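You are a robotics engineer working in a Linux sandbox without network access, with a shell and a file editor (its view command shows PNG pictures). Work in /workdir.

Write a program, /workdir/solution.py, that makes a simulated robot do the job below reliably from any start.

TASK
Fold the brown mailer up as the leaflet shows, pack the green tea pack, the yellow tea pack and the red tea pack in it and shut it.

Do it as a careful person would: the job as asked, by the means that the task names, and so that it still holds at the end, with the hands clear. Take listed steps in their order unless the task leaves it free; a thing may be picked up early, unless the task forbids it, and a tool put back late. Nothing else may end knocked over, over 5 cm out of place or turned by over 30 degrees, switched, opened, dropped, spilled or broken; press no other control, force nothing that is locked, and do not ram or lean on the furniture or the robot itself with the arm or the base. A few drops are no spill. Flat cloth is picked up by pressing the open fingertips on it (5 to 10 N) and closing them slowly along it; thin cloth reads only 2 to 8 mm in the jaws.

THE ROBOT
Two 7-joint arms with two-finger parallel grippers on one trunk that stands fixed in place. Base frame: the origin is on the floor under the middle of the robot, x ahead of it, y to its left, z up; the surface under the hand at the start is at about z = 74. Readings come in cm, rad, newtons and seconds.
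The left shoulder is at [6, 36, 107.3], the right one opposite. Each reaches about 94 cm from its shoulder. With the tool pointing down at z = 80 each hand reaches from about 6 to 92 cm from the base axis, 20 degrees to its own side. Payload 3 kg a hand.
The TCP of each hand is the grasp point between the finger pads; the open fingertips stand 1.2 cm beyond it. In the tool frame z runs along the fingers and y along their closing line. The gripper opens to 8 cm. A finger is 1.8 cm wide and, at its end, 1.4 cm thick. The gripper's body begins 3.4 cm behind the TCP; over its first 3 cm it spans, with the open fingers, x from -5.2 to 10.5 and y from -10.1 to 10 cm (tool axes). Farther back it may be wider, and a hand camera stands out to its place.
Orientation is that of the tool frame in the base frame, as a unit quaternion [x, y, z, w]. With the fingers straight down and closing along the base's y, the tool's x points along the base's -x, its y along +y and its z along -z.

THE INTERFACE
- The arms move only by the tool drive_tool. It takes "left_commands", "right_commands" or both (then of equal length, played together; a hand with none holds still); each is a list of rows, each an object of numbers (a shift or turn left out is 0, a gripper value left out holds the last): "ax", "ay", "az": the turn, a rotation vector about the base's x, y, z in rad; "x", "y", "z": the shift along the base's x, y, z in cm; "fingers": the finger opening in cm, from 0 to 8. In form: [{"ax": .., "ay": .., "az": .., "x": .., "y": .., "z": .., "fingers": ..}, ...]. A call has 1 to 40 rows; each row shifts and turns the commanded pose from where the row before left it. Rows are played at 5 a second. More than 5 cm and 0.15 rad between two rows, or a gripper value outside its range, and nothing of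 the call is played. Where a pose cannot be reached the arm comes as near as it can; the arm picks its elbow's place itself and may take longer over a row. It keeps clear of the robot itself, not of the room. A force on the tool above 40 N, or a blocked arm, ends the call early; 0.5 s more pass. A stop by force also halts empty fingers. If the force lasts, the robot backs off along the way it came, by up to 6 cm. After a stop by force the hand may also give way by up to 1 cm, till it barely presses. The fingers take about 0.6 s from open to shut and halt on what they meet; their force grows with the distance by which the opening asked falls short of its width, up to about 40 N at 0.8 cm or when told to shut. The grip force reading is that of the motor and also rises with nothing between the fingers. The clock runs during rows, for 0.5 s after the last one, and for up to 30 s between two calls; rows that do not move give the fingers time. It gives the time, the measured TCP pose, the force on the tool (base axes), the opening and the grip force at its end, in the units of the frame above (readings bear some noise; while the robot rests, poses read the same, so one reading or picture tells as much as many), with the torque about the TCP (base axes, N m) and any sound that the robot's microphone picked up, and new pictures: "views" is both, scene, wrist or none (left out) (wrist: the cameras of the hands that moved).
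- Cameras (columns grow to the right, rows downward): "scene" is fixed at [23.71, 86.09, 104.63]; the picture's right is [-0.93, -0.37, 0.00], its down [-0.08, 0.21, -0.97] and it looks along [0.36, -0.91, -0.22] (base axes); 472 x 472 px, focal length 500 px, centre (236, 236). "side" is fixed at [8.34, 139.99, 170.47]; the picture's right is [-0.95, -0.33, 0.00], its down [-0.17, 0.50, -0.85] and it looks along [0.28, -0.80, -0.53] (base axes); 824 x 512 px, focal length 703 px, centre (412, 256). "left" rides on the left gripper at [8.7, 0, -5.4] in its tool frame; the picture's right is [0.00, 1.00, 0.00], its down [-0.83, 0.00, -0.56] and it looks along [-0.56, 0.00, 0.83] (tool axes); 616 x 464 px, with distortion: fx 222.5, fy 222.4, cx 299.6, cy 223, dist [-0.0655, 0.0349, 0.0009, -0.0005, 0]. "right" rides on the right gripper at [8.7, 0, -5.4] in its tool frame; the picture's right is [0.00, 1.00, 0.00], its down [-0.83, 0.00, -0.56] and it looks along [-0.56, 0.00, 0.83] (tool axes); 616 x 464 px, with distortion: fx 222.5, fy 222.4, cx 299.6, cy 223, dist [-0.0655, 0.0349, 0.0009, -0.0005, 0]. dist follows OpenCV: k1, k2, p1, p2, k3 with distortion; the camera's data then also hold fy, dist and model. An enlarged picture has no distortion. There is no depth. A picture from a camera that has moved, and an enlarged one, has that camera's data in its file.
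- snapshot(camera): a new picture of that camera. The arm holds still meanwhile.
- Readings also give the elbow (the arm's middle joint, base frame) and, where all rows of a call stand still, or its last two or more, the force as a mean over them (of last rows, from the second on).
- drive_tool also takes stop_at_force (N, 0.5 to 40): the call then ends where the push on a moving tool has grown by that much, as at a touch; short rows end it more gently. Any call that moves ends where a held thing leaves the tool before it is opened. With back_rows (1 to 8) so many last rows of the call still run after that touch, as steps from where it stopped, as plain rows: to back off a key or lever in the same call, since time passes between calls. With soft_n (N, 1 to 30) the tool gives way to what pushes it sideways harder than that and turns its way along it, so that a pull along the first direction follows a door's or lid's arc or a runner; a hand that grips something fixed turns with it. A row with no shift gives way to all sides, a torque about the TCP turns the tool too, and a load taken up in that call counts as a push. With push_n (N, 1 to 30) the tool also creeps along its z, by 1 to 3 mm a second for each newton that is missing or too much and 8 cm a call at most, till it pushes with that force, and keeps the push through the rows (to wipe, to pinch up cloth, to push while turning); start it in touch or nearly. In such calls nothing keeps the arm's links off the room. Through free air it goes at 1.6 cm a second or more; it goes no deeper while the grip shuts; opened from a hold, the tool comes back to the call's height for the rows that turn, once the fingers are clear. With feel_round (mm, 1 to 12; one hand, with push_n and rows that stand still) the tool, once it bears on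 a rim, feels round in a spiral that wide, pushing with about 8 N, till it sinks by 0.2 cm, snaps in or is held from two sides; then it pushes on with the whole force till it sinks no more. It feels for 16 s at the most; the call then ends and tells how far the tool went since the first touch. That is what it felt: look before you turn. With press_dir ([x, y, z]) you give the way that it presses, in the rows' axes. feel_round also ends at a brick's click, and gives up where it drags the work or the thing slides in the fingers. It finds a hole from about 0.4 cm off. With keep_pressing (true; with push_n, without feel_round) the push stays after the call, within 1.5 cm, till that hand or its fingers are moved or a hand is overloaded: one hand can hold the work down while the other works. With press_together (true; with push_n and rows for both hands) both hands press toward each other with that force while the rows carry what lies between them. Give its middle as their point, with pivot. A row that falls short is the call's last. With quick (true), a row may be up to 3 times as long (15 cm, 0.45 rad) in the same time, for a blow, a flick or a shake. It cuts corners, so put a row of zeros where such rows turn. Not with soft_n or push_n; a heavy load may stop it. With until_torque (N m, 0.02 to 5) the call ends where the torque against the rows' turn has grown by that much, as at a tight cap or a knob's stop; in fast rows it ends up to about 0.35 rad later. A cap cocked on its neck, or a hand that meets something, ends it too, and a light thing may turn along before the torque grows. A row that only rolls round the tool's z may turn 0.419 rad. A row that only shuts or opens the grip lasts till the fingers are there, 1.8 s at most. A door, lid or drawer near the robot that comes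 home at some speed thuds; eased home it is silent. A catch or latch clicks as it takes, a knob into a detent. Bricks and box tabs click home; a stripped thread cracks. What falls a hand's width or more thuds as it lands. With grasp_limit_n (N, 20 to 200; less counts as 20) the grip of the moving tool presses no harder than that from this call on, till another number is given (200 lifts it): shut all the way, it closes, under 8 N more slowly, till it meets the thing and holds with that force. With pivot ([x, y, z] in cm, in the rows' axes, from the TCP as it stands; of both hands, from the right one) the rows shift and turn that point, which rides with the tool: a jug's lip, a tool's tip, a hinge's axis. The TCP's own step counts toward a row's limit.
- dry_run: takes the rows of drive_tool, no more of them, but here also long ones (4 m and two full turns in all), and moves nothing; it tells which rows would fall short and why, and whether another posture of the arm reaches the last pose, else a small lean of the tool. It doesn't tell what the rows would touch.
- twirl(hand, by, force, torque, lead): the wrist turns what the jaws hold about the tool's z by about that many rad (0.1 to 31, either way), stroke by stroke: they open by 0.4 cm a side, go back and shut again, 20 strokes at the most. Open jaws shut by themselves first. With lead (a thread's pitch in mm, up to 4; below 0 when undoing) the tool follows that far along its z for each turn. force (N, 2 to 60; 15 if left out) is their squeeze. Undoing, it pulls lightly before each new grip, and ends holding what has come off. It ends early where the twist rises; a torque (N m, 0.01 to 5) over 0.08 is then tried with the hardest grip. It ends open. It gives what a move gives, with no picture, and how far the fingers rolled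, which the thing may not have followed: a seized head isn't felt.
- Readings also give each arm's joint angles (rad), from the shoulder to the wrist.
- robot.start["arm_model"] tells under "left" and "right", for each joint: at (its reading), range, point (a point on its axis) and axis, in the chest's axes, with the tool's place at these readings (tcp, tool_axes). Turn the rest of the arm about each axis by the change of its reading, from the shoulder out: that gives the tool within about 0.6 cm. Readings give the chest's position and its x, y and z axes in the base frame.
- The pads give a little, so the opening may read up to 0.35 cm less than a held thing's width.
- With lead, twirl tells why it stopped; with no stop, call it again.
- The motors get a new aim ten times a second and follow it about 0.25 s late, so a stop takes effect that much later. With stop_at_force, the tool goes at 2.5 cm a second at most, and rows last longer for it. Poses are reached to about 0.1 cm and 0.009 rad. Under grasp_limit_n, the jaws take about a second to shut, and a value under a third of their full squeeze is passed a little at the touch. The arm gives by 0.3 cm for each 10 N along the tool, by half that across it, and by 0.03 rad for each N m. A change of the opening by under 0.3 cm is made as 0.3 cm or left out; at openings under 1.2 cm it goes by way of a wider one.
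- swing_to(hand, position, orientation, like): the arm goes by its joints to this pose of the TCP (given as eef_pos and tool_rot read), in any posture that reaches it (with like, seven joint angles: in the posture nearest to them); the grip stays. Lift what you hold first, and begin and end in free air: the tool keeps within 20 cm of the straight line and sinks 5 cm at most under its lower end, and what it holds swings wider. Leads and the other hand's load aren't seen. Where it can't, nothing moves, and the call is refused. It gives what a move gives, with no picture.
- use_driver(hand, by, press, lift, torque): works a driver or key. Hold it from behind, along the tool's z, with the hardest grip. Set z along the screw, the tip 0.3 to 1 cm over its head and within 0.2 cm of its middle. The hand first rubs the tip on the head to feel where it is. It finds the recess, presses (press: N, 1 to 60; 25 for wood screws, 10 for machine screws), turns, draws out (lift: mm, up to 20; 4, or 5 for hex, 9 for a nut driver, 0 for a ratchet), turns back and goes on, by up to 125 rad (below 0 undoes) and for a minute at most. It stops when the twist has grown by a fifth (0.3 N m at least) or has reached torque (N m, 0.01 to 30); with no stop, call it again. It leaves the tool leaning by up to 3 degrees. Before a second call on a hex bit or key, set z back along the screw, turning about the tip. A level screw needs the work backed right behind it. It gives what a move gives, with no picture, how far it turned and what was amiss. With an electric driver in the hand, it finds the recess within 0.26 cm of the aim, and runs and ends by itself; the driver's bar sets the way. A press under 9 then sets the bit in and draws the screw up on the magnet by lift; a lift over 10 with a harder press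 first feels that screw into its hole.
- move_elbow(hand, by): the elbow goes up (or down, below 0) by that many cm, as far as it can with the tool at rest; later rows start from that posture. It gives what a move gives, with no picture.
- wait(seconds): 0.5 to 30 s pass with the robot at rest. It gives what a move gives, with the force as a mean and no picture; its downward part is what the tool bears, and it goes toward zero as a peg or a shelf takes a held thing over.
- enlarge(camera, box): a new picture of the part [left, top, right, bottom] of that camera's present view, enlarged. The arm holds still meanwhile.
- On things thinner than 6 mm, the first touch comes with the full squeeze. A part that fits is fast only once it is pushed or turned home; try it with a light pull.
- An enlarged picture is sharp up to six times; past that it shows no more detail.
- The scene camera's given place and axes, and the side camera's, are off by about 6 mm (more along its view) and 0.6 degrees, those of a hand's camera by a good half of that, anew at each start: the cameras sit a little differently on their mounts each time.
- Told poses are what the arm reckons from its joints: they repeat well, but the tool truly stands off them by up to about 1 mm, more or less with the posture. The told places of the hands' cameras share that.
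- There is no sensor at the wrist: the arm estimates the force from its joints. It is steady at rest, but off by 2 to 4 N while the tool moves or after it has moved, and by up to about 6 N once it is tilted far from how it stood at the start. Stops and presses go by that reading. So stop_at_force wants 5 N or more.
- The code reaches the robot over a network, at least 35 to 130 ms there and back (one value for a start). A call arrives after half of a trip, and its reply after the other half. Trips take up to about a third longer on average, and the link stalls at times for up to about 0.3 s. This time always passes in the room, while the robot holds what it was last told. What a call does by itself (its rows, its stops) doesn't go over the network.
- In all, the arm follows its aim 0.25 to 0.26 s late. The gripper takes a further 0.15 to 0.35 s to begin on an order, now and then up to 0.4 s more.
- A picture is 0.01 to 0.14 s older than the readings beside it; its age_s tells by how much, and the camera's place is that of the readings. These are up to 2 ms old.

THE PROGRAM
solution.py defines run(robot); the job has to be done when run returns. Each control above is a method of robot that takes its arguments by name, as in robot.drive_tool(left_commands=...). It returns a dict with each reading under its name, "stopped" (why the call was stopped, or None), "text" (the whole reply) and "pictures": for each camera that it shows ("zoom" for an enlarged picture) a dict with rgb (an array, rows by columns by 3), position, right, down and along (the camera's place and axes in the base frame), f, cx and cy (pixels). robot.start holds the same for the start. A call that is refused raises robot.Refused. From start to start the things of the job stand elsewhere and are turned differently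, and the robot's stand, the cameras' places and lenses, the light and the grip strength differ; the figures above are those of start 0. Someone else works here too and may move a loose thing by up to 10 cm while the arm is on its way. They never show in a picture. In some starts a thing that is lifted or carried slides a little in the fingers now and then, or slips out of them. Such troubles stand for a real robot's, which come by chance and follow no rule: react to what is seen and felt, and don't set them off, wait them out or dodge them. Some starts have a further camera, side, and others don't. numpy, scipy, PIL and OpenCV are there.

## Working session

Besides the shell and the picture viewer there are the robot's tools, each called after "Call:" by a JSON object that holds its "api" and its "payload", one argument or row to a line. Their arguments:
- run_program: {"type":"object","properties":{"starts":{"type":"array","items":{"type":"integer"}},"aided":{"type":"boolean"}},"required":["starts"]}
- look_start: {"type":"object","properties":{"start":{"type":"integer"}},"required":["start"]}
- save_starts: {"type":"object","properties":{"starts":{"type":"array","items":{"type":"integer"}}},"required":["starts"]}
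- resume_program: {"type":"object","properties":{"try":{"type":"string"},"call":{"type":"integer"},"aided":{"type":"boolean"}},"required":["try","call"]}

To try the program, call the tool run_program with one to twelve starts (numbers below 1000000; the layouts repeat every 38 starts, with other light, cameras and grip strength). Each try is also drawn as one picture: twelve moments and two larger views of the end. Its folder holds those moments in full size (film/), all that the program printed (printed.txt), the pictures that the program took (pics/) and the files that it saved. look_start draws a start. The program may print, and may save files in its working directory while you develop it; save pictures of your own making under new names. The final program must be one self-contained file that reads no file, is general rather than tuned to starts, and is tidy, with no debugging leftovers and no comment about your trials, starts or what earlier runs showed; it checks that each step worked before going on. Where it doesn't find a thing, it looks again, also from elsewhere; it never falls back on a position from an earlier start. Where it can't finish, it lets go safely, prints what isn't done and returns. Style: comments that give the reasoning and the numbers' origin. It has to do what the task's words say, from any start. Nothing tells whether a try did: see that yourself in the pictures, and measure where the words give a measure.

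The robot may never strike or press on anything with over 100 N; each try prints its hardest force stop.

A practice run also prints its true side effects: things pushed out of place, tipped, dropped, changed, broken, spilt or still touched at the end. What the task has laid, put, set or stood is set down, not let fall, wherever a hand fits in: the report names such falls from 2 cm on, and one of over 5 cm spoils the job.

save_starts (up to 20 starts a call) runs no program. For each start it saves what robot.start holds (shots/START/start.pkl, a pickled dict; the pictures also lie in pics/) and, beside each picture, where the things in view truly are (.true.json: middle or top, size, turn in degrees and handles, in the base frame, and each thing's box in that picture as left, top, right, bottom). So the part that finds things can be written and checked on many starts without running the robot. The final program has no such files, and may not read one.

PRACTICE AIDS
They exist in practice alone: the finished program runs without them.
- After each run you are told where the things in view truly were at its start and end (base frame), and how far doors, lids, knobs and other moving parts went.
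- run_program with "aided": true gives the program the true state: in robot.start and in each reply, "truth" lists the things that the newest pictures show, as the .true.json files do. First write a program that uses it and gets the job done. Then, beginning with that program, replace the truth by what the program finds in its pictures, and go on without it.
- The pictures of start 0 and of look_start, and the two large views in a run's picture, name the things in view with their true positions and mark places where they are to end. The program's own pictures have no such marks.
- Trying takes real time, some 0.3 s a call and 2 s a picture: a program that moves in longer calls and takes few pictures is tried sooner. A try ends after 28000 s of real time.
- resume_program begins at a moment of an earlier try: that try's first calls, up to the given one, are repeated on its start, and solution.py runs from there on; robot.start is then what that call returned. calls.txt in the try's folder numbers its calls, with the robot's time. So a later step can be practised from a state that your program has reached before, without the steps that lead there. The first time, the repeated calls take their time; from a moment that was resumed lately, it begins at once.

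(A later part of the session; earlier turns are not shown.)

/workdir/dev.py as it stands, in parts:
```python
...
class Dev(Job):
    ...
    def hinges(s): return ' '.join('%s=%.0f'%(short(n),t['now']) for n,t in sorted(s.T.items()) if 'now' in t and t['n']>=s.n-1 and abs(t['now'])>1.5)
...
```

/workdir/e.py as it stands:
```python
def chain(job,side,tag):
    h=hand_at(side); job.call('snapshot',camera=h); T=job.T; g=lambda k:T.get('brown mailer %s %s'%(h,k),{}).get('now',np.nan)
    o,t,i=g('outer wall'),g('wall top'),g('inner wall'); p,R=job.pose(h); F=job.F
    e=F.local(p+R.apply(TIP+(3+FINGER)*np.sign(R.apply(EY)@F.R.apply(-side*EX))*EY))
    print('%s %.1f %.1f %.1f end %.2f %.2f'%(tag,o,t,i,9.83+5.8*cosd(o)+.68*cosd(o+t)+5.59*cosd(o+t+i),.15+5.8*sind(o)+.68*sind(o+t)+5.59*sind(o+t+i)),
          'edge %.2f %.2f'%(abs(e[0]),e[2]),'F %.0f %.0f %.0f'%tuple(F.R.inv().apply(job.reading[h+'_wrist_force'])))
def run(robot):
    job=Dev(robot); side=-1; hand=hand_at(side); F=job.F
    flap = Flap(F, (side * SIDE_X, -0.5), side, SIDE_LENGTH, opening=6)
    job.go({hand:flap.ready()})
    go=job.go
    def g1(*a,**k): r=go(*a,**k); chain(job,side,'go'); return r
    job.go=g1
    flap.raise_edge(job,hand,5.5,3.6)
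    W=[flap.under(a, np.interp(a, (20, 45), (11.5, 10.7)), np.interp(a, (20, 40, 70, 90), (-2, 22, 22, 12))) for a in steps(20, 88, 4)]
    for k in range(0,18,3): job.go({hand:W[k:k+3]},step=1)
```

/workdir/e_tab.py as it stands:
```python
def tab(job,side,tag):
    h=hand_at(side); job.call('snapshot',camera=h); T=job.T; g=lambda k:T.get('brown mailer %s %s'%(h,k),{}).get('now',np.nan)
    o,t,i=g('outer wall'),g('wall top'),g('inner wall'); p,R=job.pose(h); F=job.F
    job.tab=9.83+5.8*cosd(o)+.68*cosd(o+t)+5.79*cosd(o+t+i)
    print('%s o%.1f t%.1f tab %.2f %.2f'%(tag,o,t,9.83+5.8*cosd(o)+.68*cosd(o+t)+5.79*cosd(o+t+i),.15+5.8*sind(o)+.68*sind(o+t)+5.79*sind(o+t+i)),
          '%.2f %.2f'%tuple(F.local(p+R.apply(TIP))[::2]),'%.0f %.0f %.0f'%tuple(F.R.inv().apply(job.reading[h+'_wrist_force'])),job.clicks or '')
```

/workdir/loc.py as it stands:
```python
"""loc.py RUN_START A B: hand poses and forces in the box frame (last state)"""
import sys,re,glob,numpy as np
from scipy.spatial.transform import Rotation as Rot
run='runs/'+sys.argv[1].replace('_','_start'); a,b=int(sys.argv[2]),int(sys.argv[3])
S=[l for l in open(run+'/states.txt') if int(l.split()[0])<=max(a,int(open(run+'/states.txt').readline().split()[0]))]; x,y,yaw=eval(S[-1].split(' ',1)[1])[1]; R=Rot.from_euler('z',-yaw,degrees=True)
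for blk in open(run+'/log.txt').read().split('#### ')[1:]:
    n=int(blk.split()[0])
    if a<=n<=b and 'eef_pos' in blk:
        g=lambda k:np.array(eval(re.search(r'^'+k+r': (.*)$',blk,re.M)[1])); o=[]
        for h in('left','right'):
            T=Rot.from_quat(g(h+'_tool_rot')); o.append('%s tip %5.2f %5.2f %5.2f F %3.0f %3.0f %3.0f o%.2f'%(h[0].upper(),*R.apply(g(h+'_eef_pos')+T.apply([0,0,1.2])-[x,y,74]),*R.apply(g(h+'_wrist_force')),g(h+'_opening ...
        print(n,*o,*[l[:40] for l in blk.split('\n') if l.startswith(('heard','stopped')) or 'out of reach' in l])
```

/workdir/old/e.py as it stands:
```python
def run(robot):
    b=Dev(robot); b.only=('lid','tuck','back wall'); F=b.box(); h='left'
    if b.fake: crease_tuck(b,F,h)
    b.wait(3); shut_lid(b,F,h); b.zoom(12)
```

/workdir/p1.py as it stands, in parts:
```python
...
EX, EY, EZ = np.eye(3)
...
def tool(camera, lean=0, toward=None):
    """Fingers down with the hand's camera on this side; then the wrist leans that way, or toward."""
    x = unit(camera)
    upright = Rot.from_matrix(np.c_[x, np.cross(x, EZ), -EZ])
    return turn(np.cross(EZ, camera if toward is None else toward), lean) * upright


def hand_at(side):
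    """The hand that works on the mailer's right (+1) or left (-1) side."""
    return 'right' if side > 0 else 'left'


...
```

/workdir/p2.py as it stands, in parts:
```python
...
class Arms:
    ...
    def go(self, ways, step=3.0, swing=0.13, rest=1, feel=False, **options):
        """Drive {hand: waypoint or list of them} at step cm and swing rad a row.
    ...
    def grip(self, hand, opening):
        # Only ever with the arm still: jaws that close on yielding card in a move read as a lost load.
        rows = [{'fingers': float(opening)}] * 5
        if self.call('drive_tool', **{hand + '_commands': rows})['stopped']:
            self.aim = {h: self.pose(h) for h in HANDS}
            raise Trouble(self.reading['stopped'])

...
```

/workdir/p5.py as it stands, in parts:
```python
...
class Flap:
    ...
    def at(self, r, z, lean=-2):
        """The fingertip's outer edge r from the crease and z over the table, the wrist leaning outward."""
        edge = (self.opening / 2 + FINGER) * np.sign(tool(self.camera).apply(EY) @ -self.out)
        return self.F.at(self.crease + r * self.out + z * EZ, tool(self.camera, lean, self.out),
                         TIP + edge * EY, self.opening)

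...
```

Call:
{"api": "run_program", "payload": {
  "starts": [5,6,8,9,10,11,14,16],
  "aided": true
}}

```text
start 5: the program ran to its end; ended at 890 s after 444 calls; force stops 0; side effects: none; picture: runs/097_start5/film.png
truly, at the start (base frame, cm): brown mailer middle [60.8, 0.4, 74.1], turned 155.0 degrees; green tea pack middle [57.0, 33.6, 75.5], turned -130.0 degrees; brown mailer inside top [60.6, 0.0, 74.3], turned 155.0 degrees; yellow tea pack middle [59.2, -33.1, 75.5], turned 65.0 degrees; red tea pack middle [70.7, -33.6, 75.5], turned 85.0 degrees; brown mailer right front ear middle [53.4, 13.3, 74.1], turned to -0.0 degrees (shut 90.0, open 0.0); brown mailer right wall top middle [46.3, 7.1, 74.1], turned to 0.0 degrees (shut 90.0, open 0.0); brown mailer right outer wall middle [49.2, 5.7, 74.1], turned to -0.0 degrees (shut 90.0, open 0.0); brown mailer right inner wall middle [43.4, 8.4, 74.1], turned to 0.0 degrees (shut 90.0, open 0.0); brown mailer left lid wing middle [63.3, -20.1, 74.1], turned to 0.0 degrees (shut 90.0, open 0.0); brown mailer tuck flap middle [50.0, -23.0, 74.1], turned to -0.0 degrees (shut 90.0, open 0.0); brown mailer front wall middle [64.5, 8.4, 74.1], turned to 0.0 degrees (shut 90.0, open 0.0); brown mailer lid middle [53.5, -15.4, 74.1], turned to -0.0 degrees (shut 90.0, open 0.0); brown mailer left back ear middle [68.1, -12.5, 74.1], turned to 0.0 degrees (shut 90.0, open 0.0); brown mailer right back ear middle [46.2, -2.4, 74.1], turned to 0.0 degrees (shut 90.0, open 0.0); brown mailer back wall middle [57.1, -7.6, 74.1], turned to -0.0 degrees (shut 90.0, open 0.0)
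truly, at the end (base frame, cm): brown mailer middle [53.5, -0.6, 74.1], turned -104.0 degrees; green tea pack middle [54.8, 5.4, 75.8], turned -104.0 degrees; brown mailer inside top [53.8, -0.7, 74.3], turned -104.0 degrees; yellow tea pack middle [53.8, 1.2, 75.8], turned 76.0 degrees; red tea pack middle [52.3, -4.6, 75.8], turned 76.0 degrees; brown mailer right wall top middle [51.2, -9.8, 80.0], turned to 87.9 degrees (shut 90.0, open 0.0); brown mailer left wall top middle [55.7, 8.7, 80.0], turned to 88.1 degrees (shut 90.0, open 0.0); brown mailer right outer wall middle [51.1, -10.1, 77.1], turned to 89.5 degrees (shut 90.0, open 0.0); brown mailer right back ear middle [54.3, -10.6, 76.9], turned to 89.5 degrees (shut 90.0, open 0.0); brown mailer right lid wing middle [51.4, -8.9, 77.6], turned to 91.9 degrees (shut 90.0, open 0.0); brown mailer right inner wall middle [51.3, -9.4, 77.1], turned to 91.4 degrees (shut 90.0, open 0.0); brown mailer left front ear middle [52.5, 9.5, 77.0], turned to 89.5 degrees (shut 90.0, open 0.0); brown mailer right front ear middle [48.0, -9.0, 77.0], turned to 89.5 degrees (shut 90.0, open 0.0); brown mailer left outer wall middle [55.8, 9.0, 77.1], turned to 89.5 degrees (shut 90.0, open 0.0); brown mailer left lid wing middle [55.5, 7.8, 77.6], turned to 93.4 degrees (shut 90.0, open 0.0); brown mailer left inner wall middle [55.6, 8.3, 77.1], turned to 91.2 degrees (shut 90.0, open 0.0)
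truly, parts that move: brown mailer right front ear turns from 90 (shut) to 0 (open) degrees: -0 at the start, -0 to 153.2 on the way, 89.5 at the end; brown mailer right wall top turns from 90 (shut) to 0 (open) degrees: 0 at the start, 0 to 89.7 on the way, 87.9 at the end; brown mailer right outer wall turns from 90 (shut) to 0 (open) degrees: -0 at the start, -0 to 90.5 on the way, 89.5 at the end; brown mailer right inner wall turns from 90 (shut) to 0 (open) degrees: 0 at the start, 0 to 111.9 on the way, 91.4 at the end; brown mailer left lid wing turns from 90 (shut) to 0 (open) degrees: 0 at the start, 0 to 159.1 on the way, 93.4 at the end; brown mailer tuck flap turns from 90 (shut) to 0 (open) degrees: -0 at the start, -0.4 to 111.8 on the way, 88.8 at the end; brown mailer front wall turns from 90 (shut) to 0 (open) degrees: 0 at the start, 0 to 92.3 on the way, 89.2 at the end; brown mailer lid turns from 90 (shut) to 0 (open) degrees: -0 at the start, -1.8 to 90.7 on the way, 90.7 at the end
done 444

start 6: the program ran to its end; ended at 559 s after 304 calls; force stops 0; side effects: none; picture: runs/097_start6/film.png
truly, at the start (base frame, cm): brown mailer middle [49.6, 1.2, 74.1], turned -103.0 degrees; green tea pack middle [72.7, 20.3, 75.5], turned -153.0 degrees; brown mailer inside top [50.0, 1.1, 74.3], turned -103.0 degrees; yellow tea pack middle [58.1, -29.8, 75.5], turned 71.0 degrees; red tea pack middle [75.8, -21.0, 75.5], turned -172.0 degrees; brown mailer right inner wall middle [45.3, -17.5, 74.1], turned to 0.0 degrees (shut 90.0, open 0.0); brown mailer left inner wall middle [53.8, 19.9, 74.1], turned to 0.0 degrees (shut 90.0, open 0.0); brown mailer right wall top middle [46.0, -14.4, 74.1], turned to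 0.0 degrees (shut 90.0, open 0.0); brown mailer left wall top middle [53.1, 16.8, 74.1], turned to 0.0 degrees (shut 90.0, open 0.0); brown mailer right back ear middle [55.4, -12.5, 74.1], turned to 0.0 degrees (shut 90.0, open 0.0); brown mailer right outer wall middle [46.8, -11.2, 74.1], turned to -0.0 degrees (shut 90.0, open 0.0); brown mailer left back ear middle [60.7, 11.1, 74.1], turned to 0.0 degrees (shut 90.0, open 0.0); brown mailer left outer wall middle [52.4, 13.7, 74.1], turned to -0.0 degrees (shut 90.0, open 0.0); brown mailer right lid wing middle [64.3, -13.2, 74.1], turned to 0.0 degrees (shut 90.0, open 0.0); brown mailer left lid wing middle [69.1, 7.9, 74.1], turned to 0.0 degrees (shut 90.0, open 0.0); brown mailer right front ear middle [38.4, -8.7, 74.1], turned to -0.0 degrees (shut 90.0, open 0.0)
truly, at the end (base frame, cm): brown mailer middle [51.6, -0.1, 74.1], turned -106.0 degrees; green tea pack middle [75.7, 24.0, 75.5], turned -153.0 degrees; brown mailer inside top [52.0, -0.2, 74.3], turned -106.0 degrees; yellow tea pack middle [58.9, -33.1, 75.5], turned 71.0 degrees; red tea pack middle [78.9, -23.0, 75.5], turned -172.0 degrees; brown mailer right lid wing middle [62.5, -14.3, 82.3], turned to 0.1 degrees (shut 90.0, open 0.0); brown mailer right wall top middle [48.0, -13.0, 79.0], turned to 38.8 degrees (shut 90.0, open 0.0); brown mailer right inner wall middle [48.7, -10.5, 80.7], turned to 62.8 degrees (shut 90.0, open 0.0); brown mailer left front ear middle [47.6, 13.6, 76.4], turned to -0.7 degrees (shut 90.0, open 0.0); brown mailer right back ear middle [54.8, -11.0, 78.0], turned to 85.8 degrees (shut 90.0, open 0.0); brown mailer left inner wall middle [56.8, 18.4, 74.2], turned to 0.0 degrees (shut 90.0,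 open 0.0); brown mailer right outer wall middle [48.5, -11.3, 76.4], turned to 51.6 degrees (shut 90.0, open 0.0); brown mailer left wall top middle [55.9, 15.3, 74.2], turned to -0.0 degrees (shut 90.0, open 0.0); brown mailer right front ear middle [43.8, -7.9, 77.9], turned to 86.5 degrees (shut 90.0, open 0.0); brown mailer left outer wall middle [55.0, 12.2, 74.2], turned to 0.3 degrees (shut 90.0, open 0.0); brown mailer tuck flap middle [71.0, -5.5, 87.9], turned to -0.0 degrees (shut 90.0, open 0.0)
truly, parts that move: brown mailer right inner wall turns from 90 (shut) to 0 (open) degrees: 0 at the start, 0 to 111.7 on the way, 62.8 at the end; brown mailer left inner wall turns from 90 (shut) to 0 (open) degrees: 0 at the start, 0 to 0.1 on the way, 0 at the end; brown mailer right wall top turns from 90 (shut) to 0 (open) degrees: 0 at the start, 0 to 70.1 on the way, 38.8 at the end; brown mailer left wall top turns from 90 (shut) to 0 (open) degrees: 0 at the start, 0 to 0.1 on the way, -0 at the end; brown mailer right back ear turns from 90 (shut) to 0 (open) degrees: 0 at the start, 0 to 157.5 on the way, 85.8 at the end; brown mailer right outer wall turns from 90 (shut) to 0 (open) degrees: -0 at the start, -0 to 90.3 on the way, 51.6 at the end; brown mailer left back ear turns from 90 (shut) to 0 (open) degrees: 0 at the start, 0 to 156.9 on the way, 90 at the end; brown mailer left outer wall turns from 90 (shut) to 0 (open) degrees: -0 at the start, -0 to 0.5 on the way, 0.3 at the end
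Trying again, as the tabs on the right have not clicked home.
Trying again, as the mailer is not where it was.
Trying again, as the mailer is not where it was.
Trying again, as the mailer is not where it was.
Trying again, as the mailer is not where it was.
Trying again, as the mailer is not where it was.
STOP 304 folding the box the mailer is not where it was

start 8: the program ran to its end; ended at 564 s after 305 calls; force stops 2, the hardest at 40 N; side effects: none; picture: runs/097_start8/film.png
truly, at the start (base frame, cm): brown mailer middle [42.9, 9.9, 74.1], turned -97.0 degrees; green tea pack middle [60.4, 31.0, 75.5], turned 45.0 degrees; brown mailer inside top [43.3, 9.9, 74.3], turned -97.0 degrees; yellow tea pack middle [54.0, -22.5, 75.5], turned -46.0 degrees; red tea pack middle [41.6, -20.5, 75.5], turned 53.0 degrees; brown mailer right lid wing middle [59.1, -2.9, 74.1], turned to 0.0 degrees (shut 90.0, open 0.0); brown mailer right back ear middle [50.1, -3.1, 74.1], turned to 0.0 degrees (shut 90.0, open 0.0); brown mailer right inner wall middle [40.7, -9.1, 74.1], turned to 0.0 degrees (shut 90.0, open 0.0); brown mailer right wall top middle [41.0, -5.9, 74.1], turned to 0.0 degrees (shut 90.0, open 0.0); brown mailer left back ear middle [52.9, 21.0, 74.1], turned to 0.0 degrees (shut 90.0, open 0.0); brown mailer left outer wall middle [44.4, 22.6, 74.1], turned to -0.0 degrees (shut 90.0, open 0.0); brown mailer left wall top middle [44.8, 25.8, 74.1], turned to 0.0 degrees (shut 90.0, open 0.0); brown mailer right outer wall middle [41.4, -2.7, 74.1], turned to -0.0 degrees (shut 90.0, open 0.0); brown mailer left inner wall middle [45.1, 29.0, 74.1], turned to 0.0 degrees (shut 90.0, open 0.0); brown mailer lid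 middle [60.2, 7.9, 74.1], turned to -0.0 degrees (shut 90.0, open 0.0); brown mailer back wall middle [51.7, 8.9, 74.1], turned to -0.0 degrees (shut 90.0, open 0.0)
truly, at the end (base frame, cm): brown mailer middle [48.6, -0.1, 74.1], turned -105.0 degrees; green tea pack middle [63.9, 36.9, 75.5], turned 45.0 degrees; brown mailer inside top [48.9, -0.2, 74.3], turned -105.0 degrees; yellow tea pack middle [56.0, -33.1, 75.5], turned -46.0 degrees; red tea pack middle [45.8, -37.2, 75.5], turned 53.0 degrees; brown mailer right lid wing middle [59.4, -14.2, 82.4], turned to 0.2 degrees (shut 90.0, open 0.0); brown mailer right wall top middle [45.1, -13.2, 78.9], turned to 40.5 degrees (shut 90.0, open 0.0); brown mailer right inner wall middle [45.7, -10.8, 80.5], turned to 63.1 degrees (shut 90.0, open 0.0); brown mailer right back ear middle [51.8, -11.0, 78.0], turned to 85.2 degrees (shut 90.0, open 0.0); brown mailer left inner wall middle [53.5, 18.4, 74.2], turned to 0.1 degrees (shut 90.0, open 0.0); brown mailer left front ear middle [44.3, 13.5, 76.4], turned to -0.7 degrees (shut 90.0, open 0.0); brown mailer right outer wall middle [45.6, -11.4, 76.4], turned to 49.9 degrees (shut 90.0, open 0.0); brown mailer left wall top middle [52.6, 15.3, 74.2], turned to -0.1 degrees (shut 90.0, open 0.0); brown mailer tuck flap middle [67.8, -5.2, 88.2], turned to -0.0 degrees (shut 90.0, open 0.0); brown mailer left outer wall middle [51.8, 12.2, 74.2], turned to 0.3 degrees (shut 90.0, open 0.0); brown mailer right front ear middle [40.8, -7.9, 77.9], turned to 89.1 degrees (shut 90.0, open 0.0)
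truly, parts that move: brown mailer right lid wing turns from 90 (shut) to 0 (open) degrees: 0 at the start, 0 to 0.2 on the way, 0.2 at the end; brown mailer right back ear turns from 90 (shut) to 0 (open) degrees: 0 at the start, 0 to 157.6 on the way, 85.2 at the end; brown mailer right inner wall turns from 90 (shut) to 0 (open) degrees: 0 at the start, 0 to 112.8 on the way, 63.1 at the end; brown mailer right wall top turns from 90 (shut) to 0 (open) degrees: 0 at the start, 0 to 77.1 on the way, 40.5 at the end; brown mailer left back ear turns from 90 (shut) to 0 (open) degrees: 0 at the start, 0 to 158.9 on the way, 91.2 at the end; brown mailer left outer wall turns from 90 (shut) to 0 (open) degrees: -0 at the start, -0 to 0.5 on the way, 0.3 at the end; brown mailer left wall top turns from 90 (shut) to 0 (open) degrees: 0 at the start, -0.1 to 0.1 on the way, -0.1 at the end; brown mailer right outer wall turns from 90 (shut) to 0 (open) degrees: -0 at the start, -0 to 90.3 on the way, 49.9 at the end
Trying again, as the tabs on the right have not clicked home.
Trying again, as the mailer is not where it was.
Trying again, as the mailer is not where it was.
Trying again, as the mailer is not where it was.
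Trying again, as the mailer is not where it was.
Trying again, as the mailer is not where it was.
STOP 305 folding the box the mailer is not where it was

start 9: the program ran to its end; ended at 977 s after 463 calls; force stops 0; side effects: none; picture: runs/097_start9/film.png
truly, at the start (base frame, cm): brown mailer middle [64.7, 7.1, 74.1], turned 121.0 degrees; green tea pack middle [68.8, 31.9, 75.5], turned 54.0 degrees; brown mailer inside top [64.4, 6.9, 74.3], turned 121.0 degrees; yellow tea pack middle [52.2, -28.6, 75.5], turned 71.0 degrees; red tea pack middle [69.4, -22.2, 75.5], turned -167.0 degrees; brown mailer right front ear middle [65.9, 21.9, 74.1], turned to -0.0 degrees (shut 90.0, open 0.0); brown mailer right inner wall middle [54.8, 23.5, 74.1], turned to 0.0 degrees (shut 90.0, open 0.0); brown mailer right wall top middle [56.5, 20.8, 74.1], turned to 0.0 degrees (shut 90.0, open 0.0); brown mailer left lid wing middle [55.2, -11.2, 74.1], turned to 0.0 degrees (shut 90.0, open 0.0); brown mailer right outer wall middle [58.1, 18.0, 74.1], turned to -0.0 degrees (shut 90.0, open 0.0); brown mailer tuck flap middle [42.7, -6.2, 74.1], turned to -0.0 degrees (shut 90.0, open 0.0); brown mailer lid middle [49.8, -1.9, 74.1], turned to -0.0 degrees (shut 90.0, open 0.0); brown mailer left back ear middle [63.5, -7.8, 74.1], turned to 0.0 degrees (shut 90.0, open 0.0); brown mailer right back ear middle [51.0, 13.0, 74.1], turned to 0.0 degrees (shut 90.0, open 0.0); brown mailer front wall middle [72.2, 11.6, 74.1], turned to 0.0 degrees (shut 90.0, open 0.0); brown mailer back wall middle [57.1, 2.5, 74.1], turned to -0.0 degrees (shut 90.0, open 0.0)
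truly, at the end (base frame, cm): brown mailer middle [54.6, -1.4, 74.1], turned -105.0 degrees; green tea pack middle [55.8, 4.6, 75.8], turned 76.0 degrees; brown mailer inside top [55.0, -1.5, 74.3], turned -105.0 degrees; yellow tea pack middle [55.3, 0.4, 75.8], turned 75.0 degrees; red tea pack middle [53.3, -5.4, 75.8], turned 75.0 degrees; brown mailer right wall top middle [52.2, -10.6, 80.0], turned to 88.1 degrees (shut 90.0, open 0.0); brown mailer right outer wall middle [52.1, -10.9, 77.1], turned to 89.5 degrees (shut 90.0, open 0.0); brown mailer right lid wing middle [52.4, -9.7, 77.7], turned to 92.0 degrees (shut 90.0, open 0.0); brown mailer left wall top middle [57.1, 7.8, 80.0], turned to 89.5 degrees (shut 90.0, open 0.0); brown mailer right inner wall middle [52.3, -10.2, 77.1], turned to 91.2 degrees (shut 90.0, open 0.0); brown mailer right front ear middle [49.0, -9.7, 77.0], turned to 89.5 degrees (shut 90.0, open 0.0); brown mailer left front ear middle [53.9, 8.7, 77.0], turned to 89.5 degrees (shut 90.0, open 0.0); brown mailer left outer wall middle [57.2, 8.2, 77.1], turned to 89.5 degrees (shut 90.0, open 0.0); brown mailer left lid wing middle [56.8, 7.0, 77.7], turned to 92.5 degrees (shut 90.0, open 0.0); brown mailer left inner wall middle [57.0, 7.5, 77.1], turned to 89.8 degrees (shut 90.0, open 0.0); brown mailer left back ear middle [60.2, 7.0, 76.9], turned to 89.5 degrees (shut 90.0, open 0.0)
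truly, parts that move: brown mailer right front ear turns from 90 (shut) to 0 (open) degrees: -0 at the start, -0 to 155.5 on the way, 89.5 at the end; brown mailer right inner wall turns from 90 (shut) to 0 (open) degrees: 0 at the start, 0 to 111.7 on the way, 91.2 at the end; brown mailer right wall top turns from 90 (shut) to 0 (open) degrees: 0 at the start, 0 to 89.9 on the way, 88.1 at the end; brown mailer left lid wing turns from 90 (shut) to 0 (open) degrees: 0 at the start, 0 to 157.9 on the way, 92.5 at the end; brown mailer right outer wall turns from 90 (shut) to 0 (open) degrees: -0 at the start, -0 to 90.4 on the way, 89.5 at the end; brown mailer tuck flap turns from 90 (shut) to 0 (open) degrees: -0 at the start, -0.7 to 112.4 on the way, 89.8 at the end; brown mailer lid turns from 90 (shut) to 0 (open) degrees: -0 at the start, -1.5 to 89.8 on the way, 89.8 at the end; brown mailer left back ear turns from 90 (shut) to 0 (open) degrees: 0 at the start, 0 to 158.6 on the way, 89.5 at the end
done 463

start 10: the program ran to its end; ended at 562 s after 296 calls; force stops 0; side effects: none; picture: runs/097_start10/film.png
truly, at the start (base frame, cm): brown mailer middle [59.4, -14.4, 74.1], turned -26.0 degrees; green tea pack middle [60.5, 32.2, 75.5], turned -113.0 degrees; brown mailer inside top [59.5, -14.1, 74.3], turned -26.0 degrees; yellow tea pack middle [50.3, -33.0, 75.5], turned -146.0 degrees; red tea pack middle [53.3, -49.2, 75.5], turned 131.0 degrees; brown mailer front wall middle [55.5, -22.3, 74.1], turned to 0.0 degrees (shut 90.0, open 0.0); brown mailer left front ear middle [44.7, -16.9, 74.1], turned to -0.0 degrees (shut 90.0, open 0.0); brown mailer left inner wall middle [42.1, -6.0, 74.1], turned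 to 0.0 degrees (shut 90.0, open 0.0); brown mailer left back ear middle [52.3, -1.3, 74.1], turned to 0.0 degrees (shut 90.0, open 0.0); brown mailer left wall top middle [45.0, -7.4, 74.1], turned to 0.0 degrees (shut 90.0, open 0.0); brown mailer right front ear middle [66.4, -27.5, 74.1], turned to -0.0 degrees (shut 90.0, open 0.0); brown mailer left outer wall middle [47.9, -8.8, 74.1], turned to -0.0 degrees (shut 90.0, open 0.0); brown mailer left lid wing middle [57.3, 6.1, 74.1], turned to 0.0 degrees (shut 90.0, open 0.0); brown mailer right outer wall middle [70.8, -20.0, 74.1], turned to -0.0 degrees (shut 90.0, open 0.0); brown mailer back wall middle [63.2, -6.5, 74.1], turned to -0.0 degrees (shut 90.0, open 0.0); brown mailer lid middle [67.0, 1.3, 74.1], turned to -0.0 degrees (shut 90.0, open 0.0)
truly, at the end (base frame, cm): brown mailer middle [51.9, 0.6, 74.1], turned -107.0 degrees; green tea pack middle [60.7, 36.9, 75.5], turned -113.0 degrees; brown mailer inside top [52.3, 0.5, 74.3], turned -107.0 degrees; yellow tea pack middle [42.7, -43.9, 75.5], turned -133.0 degrees; red tea pack middle [53.3, -49.2, 75.5], turned 131.0 degrees; brown mailer right lid wing middle [62.4, -13.8, 82.4], turned to 0.1 degrees (shut 90.0, open 0.0); brown mailer right wall top middle [48.1, -12.3, 79.1], turned to 38.6 degrees (shut 90.0, open 0.0); brown mailer right inner wall middle [48.8, -9.8, 80.6], turned to 63.6 degrees (shut 90.0, open 0.0); brown mailer left front ear middle [48.1, 14.4, 76.4], turned to -0.7 degrees (shut 90.0, open 0.0); brown mailer left inner wall middle [57.4, 19.0, 74.2], turned to 0.0 degrees (shut 90.0, open 0.0); brown mailer right back ear middle [54.9, -10.4, 78.0], turned to 85.5 degrees (shut 90.0, open 0.0); brown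 mailer right outer wall middle [48.6, -10.6, 76.4], turned to 51.6 degrees (shut 90.0, open 0.0); brown mailer left wall top middle [56.5, 15.9, 74.2], turned to -0.0 degrees (shut 90.0, open 0.0); brown mailer right front ear middle [43.9, -7.1, 77.9], turned to 86.5 degrees (shut 90.0, open 0.0); brown mailer left outer wall middle [55.6, 12.8, 74.2], turned to 0.3 degrees (shut 90.0, open 0.0); brown mailer left back ear middle [60.4, 8.0, 78.0], turned to 88.6 degrees (shut 90.0, open 0.0)
truly, parts that move: brown mailer front wall turns from 90 (shut) to 0 (open) degrees: 0 at the start, 0 to 92.3 on the way, 53.6 at the end; brown mailer left front ear turns from 90 (shut) to 0 (open) degrees: -0 at the start, -1 to 0.6 on the way, -0.7 at the end; brown mailer left inner wall turns from 90 (shut) to 0 (open) degrees: 0 at the start, 0 to 0.1 on the way, 0 at the end; brown mailer left back ear turns from 90 (shut) to 0 (open) degrees: 0 at the start, 0 to 155.2 on the way, 88.6 at the end; brown mailer left wall top turns from 90 (shut) to 0 (open) degrees: 0 at the start, 0 to 0 on the way, -0 at the end; brown mailer right front ear turns from 90 (shut) to 0 (open) degrees: -0 at the start, -0 to 158.3 on the way, 86.5 at the end; brown mailer left outer wall turns from 90 (shut) to 0 (open) degrees: -0 at the start, -0 to 0.5 on the way, 0.3 at the end; brown mailer left lid wing turns from 90 (shut) to 0 (open) degrees: 0 at the start, 0 to 0.1 on the way, 0.1 at the end
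Trying again, as the tabs on the right have not clicked home.
Trying again, as the mailer is not where it was.
Trying again, as the mailer is not where it was.
Trying again, as the mailer is not where it was.
Trying again, as the mailer is not where it was.
Trying again, as the mailer is not where it was.
STOP 296 folding the box the mailer is not where it was

start 11: the program ran to its end; ended at 948 s after 446 calls; force stops 0; side effects: none; picture: runs/097_start11/film.png
truly, at the start (base frame, cm): brown mailer middle [58.1, 1.6, 74.1], turned 131.0 degrees; green tea pack middle [70.6, 41.5, 75.5], turned -73.0 degrees; brown mailer inside top [57.8, 1.3, 74.3], turned 131.0 degrees; yellow tea pack middle [61.9, -24.0, 75.5], turned 62.0 degrees; red tea pack middle [85.5, -19.9, 75.5], turned -111.0 degrees; brown mailer left inner wall middle [70.6, -12.9, 74.1], turned to 0.0 degrees (shut 90.0, open 0.0); brown mailer left back ear middle [59.4, -13.2, 74.1], turned to 0.0 degrees (shut 90.0, open 0.0); brown mailer left wall top middle [68.5, -10.5, 74.1], turned to 0.0 degrees (shut 90.0, open 0.0); brown mailer left outer wall middle [66.4, -8.1, 74.1], turned to -0.0 degrees (shut 90.0, open 0.0); brown mailer left lid wing middle [51.9, -18.1, 74.1], turned to 0.0 degrees (shut 90.0, open 0.0); brown mailer right front ear middle [56.7, 16.4, 74.1], turned to -0.0 degrees (shut 90.0, open 0.0); brown mailer left front ear middle [72.6, -1.9, 74.1], turned to -0.0 degrees (shut 90.0, open 0.0); brown mailer back wall middle [51.4, -4.2, 74.1], turned to -0.0 degrees (shut 90.0, open 0.0); brown mailer front wall middle [64.7, 7.3, 74.1], turned to 0.0 degrees (shut 90.0, open 0.0); brown mailer right wall top middle [47.6,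 13.7, 74.1], turned to 0.0 degrees (shut 90.0, open 0.0); brown mailer lid middle [44.9, -9.8, 74.1], turned to -0.0 degrees (shut 90.0, open 0.0)
truly, at the end (base frame, cm): brown mailer middle [53.9, -0.7, 74.1], turned -105.0 degrees; green tea pack middle [55.2, 5.2, 75.8], turned -104.0 degrees; brown mailer inside top [54.2, -0.8, 74.3], turned -105.0 degrees; yellow tea pack middle [54.3, 1.2, 75.8], turned 76.0 degrees; red tea pack middle [52.3, -4.8, 75.8], turned -106.0 degrees; brown mailer right wall top middle [51.4, -9.9, 80.0], turned to 87.7 degrees (shut 90.0, open 0.0); brown mailer left wall top middle [56.3, 8.5, 80.0], turned to 88.5 degrees (shut 90.0, open 0.0); brown mailer right outer wall middle [51.3, -10.3, 77.1], turned to 89.5 degrees (shut 90.0, open 0.0); brown mailer right back ear middle [54.6, -10.7, 76.9], turned to 89.5 degrees (shut 90.0, open 0.0); brown mailer right lid wing middle [51.7, -9.1, 77.6], turned to 91.8 degrees (shut 90.0, open 0.0); brown mailer right inner wall middle [51.5, -9.6, 77.1], turned to 91.6 degrees (shut 90.0, open 0.0); brown mailer right front ear middle [48.2, -9.1, 77.0], turned to 89.5 degrees (shut 90.0, open 0.0); brown mailer left front ear middle [53.1, 9.3, 77.0], turned to 89.5 degrees (shut 90.0, open 0.0); brown mailer left outer wall middle [56.4, 8.8, 77.1], turned to 89.5 degrees (shut 90.0, open 0.0); brown mailer left lid wing middle [56.0, 7.6, 77.6], turned to 93.7 degrees (shut 90.0, open 0.0); brown mailer left inner wall middle [56.2, 8.1, 77.1], turned to 90.8 degrees (shut 90.0, open 0.0)
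truly, parts that move: brown mailer left inner wall turns from 90 (shut) to 0 (open) degrees: 0 at the start, 0 to 109.7 on the way, 90.8 at the end; brown mailer left back ear turns from 90 (shut) to 0 (open) degrees: 0 at the start, 0 to 158.3 on the way, 89.5 at the end; brown mailer left wall top turns from 90 (shut) to 0 (open) degrees: 0 at the start, 0 to 89.1 on the way, 88.5 at the end; brown mailer left outer wall turns from 90 (shut) to 0 (open) degrees: -0 at the start, -0 to 90.4 on the way, 89.5 at the end; brown mailer left lid wing turns from 90 (shut) to 0 (open) degrees: 0 at the start, 0 to 159.8 on the way, 93.7 at the end; brown mailer right front ear turns from 90 (shut) to 0 (open) degrees: -0 at the start, -0 to 154.7 on the way, 89.5 at the end; brown mailer left front ear turns from 90 (shut) to 0 (open) degrees: -0 at the start, -0.6 to 158.9 on the way, 89.5 at the end; brown mailer back wall turns from 90 (shut) to 0 (open) degrees: -0 at the start, -0 to 91.3 on the way, 91.2 at the end
done 446

start 14: the program ran to its end; ended at 508 s after 272 calls; force stops 0; side effects: none; picture: runs/097_start14/film.png
truly, at the start (base frame, cm): brown mailer middle [48.5, 5.3, 74.1], turned -79.0 degrees; green tea pack middle [55.4, 38.1, 75.5], turned 157.0 degrees; brown mailer inside top [48.9, 5.4, 74.3], turned -79.0 degrees; yellow tea pack middle [67.5, -29.4, 75.5], turned -40.0 degrees; red tea pack middle [49.3, -30.8, 75.5], turned -65.0 degrees; brown mailer left lid wing middle [63.7, 19.3, 74.1], turned to 0.0 degrees (shut 90.0, open 0.0); brown mailer left back ear middle [54.7, 18.8, 74.1], turned to 0.0 degrees (shut 90.0, open 0.0); brown mailer left inner wall middle [44.8, 24.1, 74.1], turned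 to 0.0 degrees (shut 90.0, open 0.0); brown mailer left wall top middle [45.4, 21.0, 74.1], turned to 0.0 degrees (shut 90.0, open 0.0); brown mailer left outer wall middle [46.1, 17.8, 74.1], turned to -0.0 degrees (shut 90.0, open 0.0); brown mailer lid middle [65.7, 8.7, 74.1], turned to -0.0 degrees (shut 90.0, open 0.0); brown mailer tuck flap middle [73.8, 10.3, 74.1], turned to -0.0 degrees (shut 90.0, open 0.0); brown mailer back wall middle [57.2, 7.0, 74.1], turned to -0.0 degrees (shut 90.0, open 0.0); brown mailer right inner wall middle [52.3, -13.5, 74.1], turned to 0.0 degrees (shut 90.0, open 0.0); brown mailer right wall top middle [51.7, -10.4, 74.1], turned to 0.0 degrees (shut 90.0, open 0.0); brown mailer left front ear middle [37.7, 15.5, 74.1], turned to -0.0 degrees (shut 90.0, open 0.0)
truly, at the end (base frame, cm): brown mailer middle [51.5, 0.1, 74.1], turned -105.0 degrees; green tea pack middle [55.4, 38.1, 75.5], turned 157.0 degrees; brown mailer inside top [51.9, 0.0, 74.3], turned -105.0 degrees; yellow tea pack middle [67.5, -29.4, 75.5], turned -40.0 degrees; red tea pack middle [51.0, -33.0, 75.5], turned -65.0 degrees; brown mailer right lid wing middle [62.4, -14.0, 82.4], turned to 0.0 degrees (shut 90.0, open 0.0); brown mailer right wall top middle [48.0, -12.8, 79.1], turned to 38.4 degrees (shut 90.0, open 0.0); brown mailer right inner wall middle [48.7, -10.3, 80.6], turned to 63.7 degrees (shut 90.0, open 0.0); brown mailer left front ear middle [47.4, 13.8, 76.4], turned to -0.9 degrees (shut 90.0, open 0.0); brown mailer left inner wall middle [56.6, 18.6, 74.2], turned to 0.0 degrees (shut 90.0, open 0.0); brown mailer right back ear middle [54.8, -10.8, 78.0], turned to 85.0 degrees (shut 90.0, open 0.0); brown mailer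 right outer wall middle [48.5, -11.1, 76.4], turned to 51.7 degrees (shut 90.0, open 0.0); brown mailer left wall top middle [55.8, 15.6, 74.2], turned to -0.0 degrees (shut 90.0, open 0.0); brown mailer right front ear middle [43.8, -7.7, 77.9], turned to 87.4 degrees (shut 90.0, open 0.0); brown mailer left outer wall middle [54.9, 12.4, 74.2], turned to 0.3 degrees (shut 90.0, open 0.0); brown mailer left back ear middle [59.8, 7.7, 78.0], turned to 90.1 degrees (shut 90.0, open 0.0)
truly, parts that move: brown mailer left lid wing turns from 90 (shut) to 0 (open) degrees: 0 at the start, 0 to 0.1 on the way, 0.1 at the end; brown mailer left back ear turns from 90 (shut) to 0 (open) degrees: 0 at the start, 0 to 156.8 on the way, 90.1 at the end; brown mailer left inner wall turns from 90 (shut) to 0 (open) degrees: 0 at the start, 0 to 0.1 on the way, 0 at the end; brown mailer left wall top turns from 90 (shut) to 0 (open) degrees: 0 at the start, 0 to 0 on the way, -0 at the end; brown mailer left outer wall turns from 90 (shut) to 0 (open) degrees: -0 at the start, -0 to 0.6 on the way, 0.3 at the end; brown mailer lid turns from 90 (shut) to 0 (open) degrees: -0 at the start, -1 to -0 on the way, -1 at the end; brown mailer tuck flap turns from 90 (shut) to 0 (open) degrees: -0 at the start, -0 to -0 on the way, -0 at the end; brown mailer back wall turns from 90 (shut) to 0 (open) degrees: -0 at the start, -0 to 88.4 on the way, 45.4 at the end
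Trying again, as the tabs on the right have not clicked home.
Trying again, as the mailer is not where it was.
Trying again, as the mailer is not where it was.
Trying again, as the mailer is not where it was.
Trying again, as the mailer is not where it was.
Trying again, as the mailer is not where it was.
STOP 272 folding the box the mailer is not where it was

start 16: the program ran to its end; ended at 608 s after 314 calls; force stops 1, the hardest at 40 N; side effects: none; picture: runs/097_start16/film.png
truly, at the start (base frame, cm): brown mailer middle [58.0, -5.7, 74.1], turned 42.0 degrees; green tea pack middle [60.2, 28.7, 75.5], turned -18.0 degrees; brown mailer inside top [57.8, -5.4, 74.3], turned 42.0 degrees; yellow tea pack middle [47.9, -35.2, 75.5], turned 132.0 degrees; red tea pack middle [61.1, -38.3, 75.5], turned 17.0 degrees; brown mailer right back ear middle [61.2, 8.9, 74.1], turned to 0.0 degrees (shut 90.0, open 0.0); brown mailer right inner wall middle [72.3, 7.1, 74.1], turned to 0.0 degrees (shut 90.0, open 0.0); brown mailer right wall top middle [69.9, 5.0, 74.1], turned to 0.0 degrees (shut 90.0, open 0.0); brown mailer right outer wall middle [67.5, 2.8, 74.1], turned to -0.0 degrees (shut 90.0, open 0.0); brown mailer right lid wing middle [54.4, 14.6, 74.1], turned to 0.0 degrees (shut 90.0, open 0.0); brown mailer left front ear middle [54.8, -20.2, 74.1], turned to -0.0 degrees (shut 90.0, open 0.0); brown mailer right front ear middle [72.8, -4.0, 74.1], turned to -0.0 degrees (shut 90.0, open 0.0); brown mailer back wall middle [52.1, 0.9, 74.1], turned to -0.0 degrees (shut 90.0, open 0.0); brown mailer left inner wall middle [43.8, -18.5, 74.1], turned to 0.0 degrees (shut 90.0, open 0.0); brown mailer lid middle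 [46.4, 7.3, 74.1], turned to -0.0 degrees (shut 90.0, open 0.0); brown mailer left wall top middle [46.1, -16.4, 74.1], turned to 0.0 degrees (shut 90.0, open 0.0)
truly, at the end (base frame, cm): brown mailer middle [51.4, 0.0, 74.1], turned -106.0 degrees; green tea pack middle [67.9, 29.0, 75.5], turned -18.0 degrees; brown mailer inside top [51.8, -0.1, 74.3], turned -106.0 degrees; yellow tea pack middle [49.2, -36.8, 75.5], turned 132.0 degrees; red tea pack middle [61.1, -38.3, 75.5], turned 17.0 degrees; brown mailer right lid wing middle [62.1, -14.3, 82.4], turned to 0.6 degrees (shut 90.0, open 0.0); brown mailer right wall top middle [47.8, -12.9, 79.1], turned to 37.2 degrees (shut 90.0, open 0.0); brown mailer right inner wall middle [48.5, -10.5, 80.7], turned to 64.0 degrees (shut 90.0, open 0.0); brown mailer left front ear middle [47.5, 13.7, 76.4], turned to -0.7 degrees (shut 90.0, open 0.0); brown mailer right back ear middle [54.5, -11.0, 77.9], turned to 84.8 degrees (shut 90.0, open 0.0); brown mailer left inner wall middle [56.7, 18.4, 74.2], turned to 0.0 degrees (shut 90.0, open 0.0); brown mailer right outer wall middle [48.3, -11.2, 76.4], turned to 51.8 degrees (shut 90.0, open 0.0); brown mailer left wall top middle [55.8, 15.3, 74.2], turned to -0.0 degrees (shut 90.0, open 0.0); brown mailer right front ear middle [43.6, -7.8, 77.9], turned to 86.0 degrees (shut 90.0, open 0.0); brown mailer left outer wall middle [54.9, 12.2, 74.2], turned to 0.4 degrees (shut 90.0, open 0.0); brown mailer tuck flap middle [70.7, -5.5, 88.0], turned to -0.0 degrees (shut 90.0, open 0.0)
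truly, parts that move: brown mailer right back ear turns from 90 (shut) to 0 (open) degrees: 0 at the start, 0 to 157.1 on the way, 84.8 at the end; brown mailer right inner wall turns from 90 (shut) to 0 (open) degrees: 0 at the start, 0 to 115.5 on the way, 64 at the end; brown mailer right wall top turns from 90 (shut) to 0 (open) degrees: 0 at the start, 0 to 69.4 on the way, 37.2 at the end; brown mailer right outer wall turns from 90 (shut) to 0 (open) degrees: -0 at the start, -0 to 90.4 on the way, 51.8 at the end; brown mailer right lid wing turns from 90 (shut) to 0 (open) degrees: 0 at the start, 0 to 0.8 on the way, 0.6 at the end; brown mailer left front ear turns from 90 (shut) to 0 (open) degrees: -0 at the start, -1.1 to 0.5 on the way, -0.7 at the end; brown mailer right front ear turns from 90 (shut) to 0 (open) degrees: -0 at the start, -0 to 159.6 on the way, 86 at the end; brown mailer back wall turns from 90 (shut) to 0 (open) degrees: -0 at the start, -0.1 to 88.6 on the way, 45.3 at the end
Trying again, as the tabs on the right have not clicked home.
Trying again, as the mailer is not where it was.
Trying again, as the mailer is not where it was.
Trying again, as the mailer is not where it was.
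Trying again, as the mailer is not where it was.
Trying again, as the mailer is not where it was.
STOP 314 folding the box the mailer is not where it was
```

```bash
cd /workdir && python nv.py 097 | cut -c1-420; N=$(grep ">> lock_side 1" runs/097_start6/notes.txt | cut -d' ' -f1); echo $N; python loc.py 097_6 $N $((N+17))
```

```text
## 097_start10 (40,90,-70,54) 16:asy 39:asg 55:ear 79:slide 96:ear 121:ear 146:walls 179:roll1 193:lock1 209:LET_GO (wall,-1)60 (wall,1)45 q0.71 RBE=86 RFE=86 RIW=64 ROW=52 RWT=39 219:walls c.77 c.58 226:LET_GO (wall,-1)55 (wall,1)45 q0.71 233:walls c.76 c.58 239:LET_GO (wall,-1)55 (wall,1)45 q0.71 246:walls c.76 c.59 252:LET_GO (wall,-1)55 (wall,1)45 q0.71 259:walls c.77 c.59 265:LET_GO (wall,-1)55 (wall,1)45 q0.71 
## 097_start11 (40,87,-59,64) 14:asy 30:asr 46:ear 71:slide 88:ear 113:ear 138:walls 171:roll1 185:lock1 cc 204:ch 215:ear4 225:roll- 239:lock- cc 256:ing 279:iny 309:inr 338:wing1 364:wing- LLW=94 390:t1 410:t2 427:shut lid88
## 097_start14 (35,83,-55,69) 14:asr 30:ear 55:slide 72:ear 97:ear 122:walls 155:roll1 169:lock1 185:LET_GO (wall,-1)60 (wall,1)45 q0.68 RBE=85 RFE=87 RIW=64 ROW=52 RWT=38 195:walls c.77 c.56 202:LET_GO (wall,-1)55 (wall,1)45 q0.69 209:walls c.77 c.56 215:LET_GO (wall,-1)55 (wall,1)45 q0.68 222:walls c.77 c.59 228:LET_GO (wall,-1)55 (wall,1)45 q0.68 235:walls c.77 c.55 241:LET_GO (wall,-1)55 (wall,1)45 q0.68 248:wall
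## 097_start16 (40,89,-70,54) 15:asy 31:asg 48:ear 73:slide 89:ear 114:ear 139:ear 164:walls 197:roll1 211:lock1 !222 (right): 40 N  227:LET_GO (wall,-1)55 (wall,1)45 q0.71 RBE=85 RFE=86 RIW=64 ROW=52 RWT=37 237:walls c.78 c.57 244:LET_GO (wall,-1)55 (wall,1)45 q0.72 251:walls c.78 c.57 257:LET_GO (wall,-1)55 (wall,1)45 q0.72 264:walls c.78 c.57 270:LET_GO (wall,-1)55 (wall,1)45 q0.72 277:walls c.76 c.57 283:LET_GO (
## 097_start5 (40,90,-78,64) 16:asg 32:asy 48:ear 72:slide 89:ear 114:ear 139:walls 172:roll1 186:lock1 cc 205:ch 216:ear4 226:roll- 240:lock- cc 257:ing 281:iny 311:inr 337:wing1 363:wing- LLW=94 389:t1 409:t2 425:shut lid92
## 097_start6 (35,81,-60,64) 14:asy 30:asr 47:asg 64:ear 89:slide 104:ear 129:ear 154:walls 187:roll1 201:lock1 217:LET_GO (wall,-1)60 (wall,1)45 q0.67 RBE=86 RFE=86 RIW=63 ROW=52 RWT=39 227:walls c.76 c.62 234:LET_GO (wall,-1)55 (wall,1)45 q0.66 241:walls c.77 c.62 247:LET_GO (wall,-1)55 (wall,1)45 q0.66 254:walls c.76 c.61 260:LET_GO (wall,-1)55 (wall,1)45 q0.66 267:walls c.75 c.63 273:LET_GO (wall,-1)55 (wall,1)45
## 097_start8 (30,78,-50,74) 15:asg 31:asy 48:asr 65:ear 90:slide 105:ear 130:ear 155:walls 188:roll1 202:lock1 !215 (right): 40 N  !217 (right): 40 N  218:LET_GO (wall,-1)60 (wall,1)45 q0.71 RBE=85 RIW=63 ROW=50 RWT=40 228:walls c.79 c.59 235:LET_GO (wall,-1)55 (wall,1)45 q0.69 242:walls c.77 c.57 248:LET_GO (wall,-1)55 (wall,1)45 q0.69 255:walls c.78 c.57 261:LET_GO (wall,-1)55 (wall,1)45 q0.70 268:walls c.77 c.57 
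## 097_start9 (40,90,-65,59) 16:asg 32:asy 48:asr 65:ear 91:slide 108:ear 133:ear 158:walls 191:roll1 205:lock1 cc 224:ch 235:ear4 245:roll- 259:lock- cc 276:ing 300:iny 330:inr 356:wing1 382:wing- 408:t1 q0.76 428:t2 444:shut lid92
201
201 L tip -8.83 -5.70  1.59 F  -2   1   7 o0.31 R tip  9.60 -0.40  2.61 F   2  -1   2 o5.98
202 L tip -8.81 -5.69  1.59 F  -2   1   7 o0.31 R tip  9.52 -0.39  2.08 F   2  -0   1 o5.98
203 L tip -8.78 -5.67  1.60 F  -1   1   7 o0.31 R tip  9.58 -0.43  2.02 F   2  -1   0 o0.92
204 L tip -8.78 -5.67  1.52 F   1   3   3 o0.31 R tip  9.58 -0.39  1.71 F   6  -4  25 o0.92
205 L tip -8.80 -5.66  1.60 F   0   2   5 o0.29 R tip  9.58 -0.41  1.82 F   2  -0   1 o3.04
206 L tip -8.78 -5.66  1.62 F   1   3   6 o0.31 R tip  9.52 -0.41  2.04 F   1  -0  -2 o3.06
207 L tip -8.83 -5.66  1.62 F   0   2   6 o0.29 R tip  9.54 -0.42  2.04 F   2  -0  -1 o0.92
208 L tip -8.83 -5.70  1.50 F   0   4   1 o0.31 R tip  9.56 -0.36  1.68 F   8  -5  32 o0.92
209 L tip -8.80 -5.69  1.58 F   0   2   6 o0.29 R tip  9.56 -0.39  1.82 F   1  -1   1 o3.04
210 L tip -8.77 -5.71  1.60 F  -0   3   7 o0.31 R tip  9.53 -0.38  2.05 F   1  -1   0 o3.06
211 L tip -8.81 -5.69  1.60 F  -1   3   8 o0.29 R tip  9.55 -0.41  2.04 F   2  -0   0 o0.92
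212 L tip -8.86 -5.70  1.51 F  -1   3   2 o0.31 R tip  9.53 -0.36  1.69 F   8  -6  34 o0.92
213 L tip -8.83 -5.72  1.58 F  -1   3   7 o0.29 R tip  9.56 -0.40  1.81 F   2   0   2 o3.04
214 L tip -8.81 -5.71  1.60 F  -1   3   8 o0.31 R tip  9.53 -0.39  2.03 F   1  -1   0 o3.04
215 L tip -8.83 -5.71  1.60 F  -2   3   8 o0.31 R tip  9.56 -0.42  2.02 F   3  -2   1 o0.92
216 L tip -8.84 -5.71  1.51 F  -2   4   5 o0.31 R tip  9.55 -0.36  1.68 F   8  -8  35 o0.92
217 L tip -8.83 -5.73  1.57 F  -2   2   8 o0.31 R tip  9.57 -0.39  1.80 F   2  -2  -0 o3.04
218 L tip -8.81 -5.69  1.59 F  -1   2   8 o0.29 R tip  9.65 -0.54  6.27 F   3  -1   0 o3.04
```

```bash
cd /workdir && python loc.py 097_5 199 204; cat e_tab.py > e.py; cat >> e.py <<'E'
def run(robot):
    job=Dev(robot); side=SIDE; hand=hand_at(side); F=job.F
    def mid(z,X=9.45,Y=-.5): return F.at((side * X, Y - 0.17 * max(0, 1.65 - z), z), tool(-EY))
    def st(t): tab(job,side,t); print('    ',job.hinges())
    job.go({hand:mid(2.1)},step=.3); st('c')
    job.grip(hand,.7); st('grip')
    job.go({hand: mid(1.2)}, step=0.1, feel=True); st('1.2')
    job.go({hand: mid(2.1)}, step=0.1, feel=True); tab(job,side,'up')
    job.grip(hand,3); st('open')
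    for X,z in ((10.2,2.1),(10.5,2.1),(10.7,2.1),(10.9,2.1),(10.6,2.1),(10.6,1.6),(10.6,1.3),(10.6,1),(10.6,.7)):
        job.go({hand: mid(z,X)}, step=0.12, feel=True); tab(job,side,'%.1f,%.1f'%(X,z))
    st('end')
E
echo "SIDE=1" >> e.py; ./mk res 097_start6 201 e.py
```

```text
199 L tip -8.76 -5.70  1.62 F  -1   2   7 o0.28 R tip  9.53 -0.48  2.05 F  -1   0  -2 o3.04 heard: click, click
200 L tip -8.75 -5.70  1.62 F  -1   1   7 o0.28 R tip  9.57 -0.46  2.06 F   1  -2  -1 o0.96
201 L tip -8.79 -5.71  1.45 F  -1   3   0 o0.28 R tip  9.53 -0.46  1.48 F   4  -6  29 o0.96
202 L tip -8.79 -5.68  1.62 F  -1   1   6 o0.28 R tip  9.55 -0.48  1.66 F   0   0  -0 o2.96
203 L tip -8.79 -5.73  1.44 F  -0   1   1 o0.28 R tip  9.46 -0.55  1.48 F   3  -7  23 o2.96
204 L tip -8.79 -5.71  1.64 F  -3  -1   7 o0.28 R tip  9.55 -0.35  2.20 F  -1  -1  -2 o2.96
```

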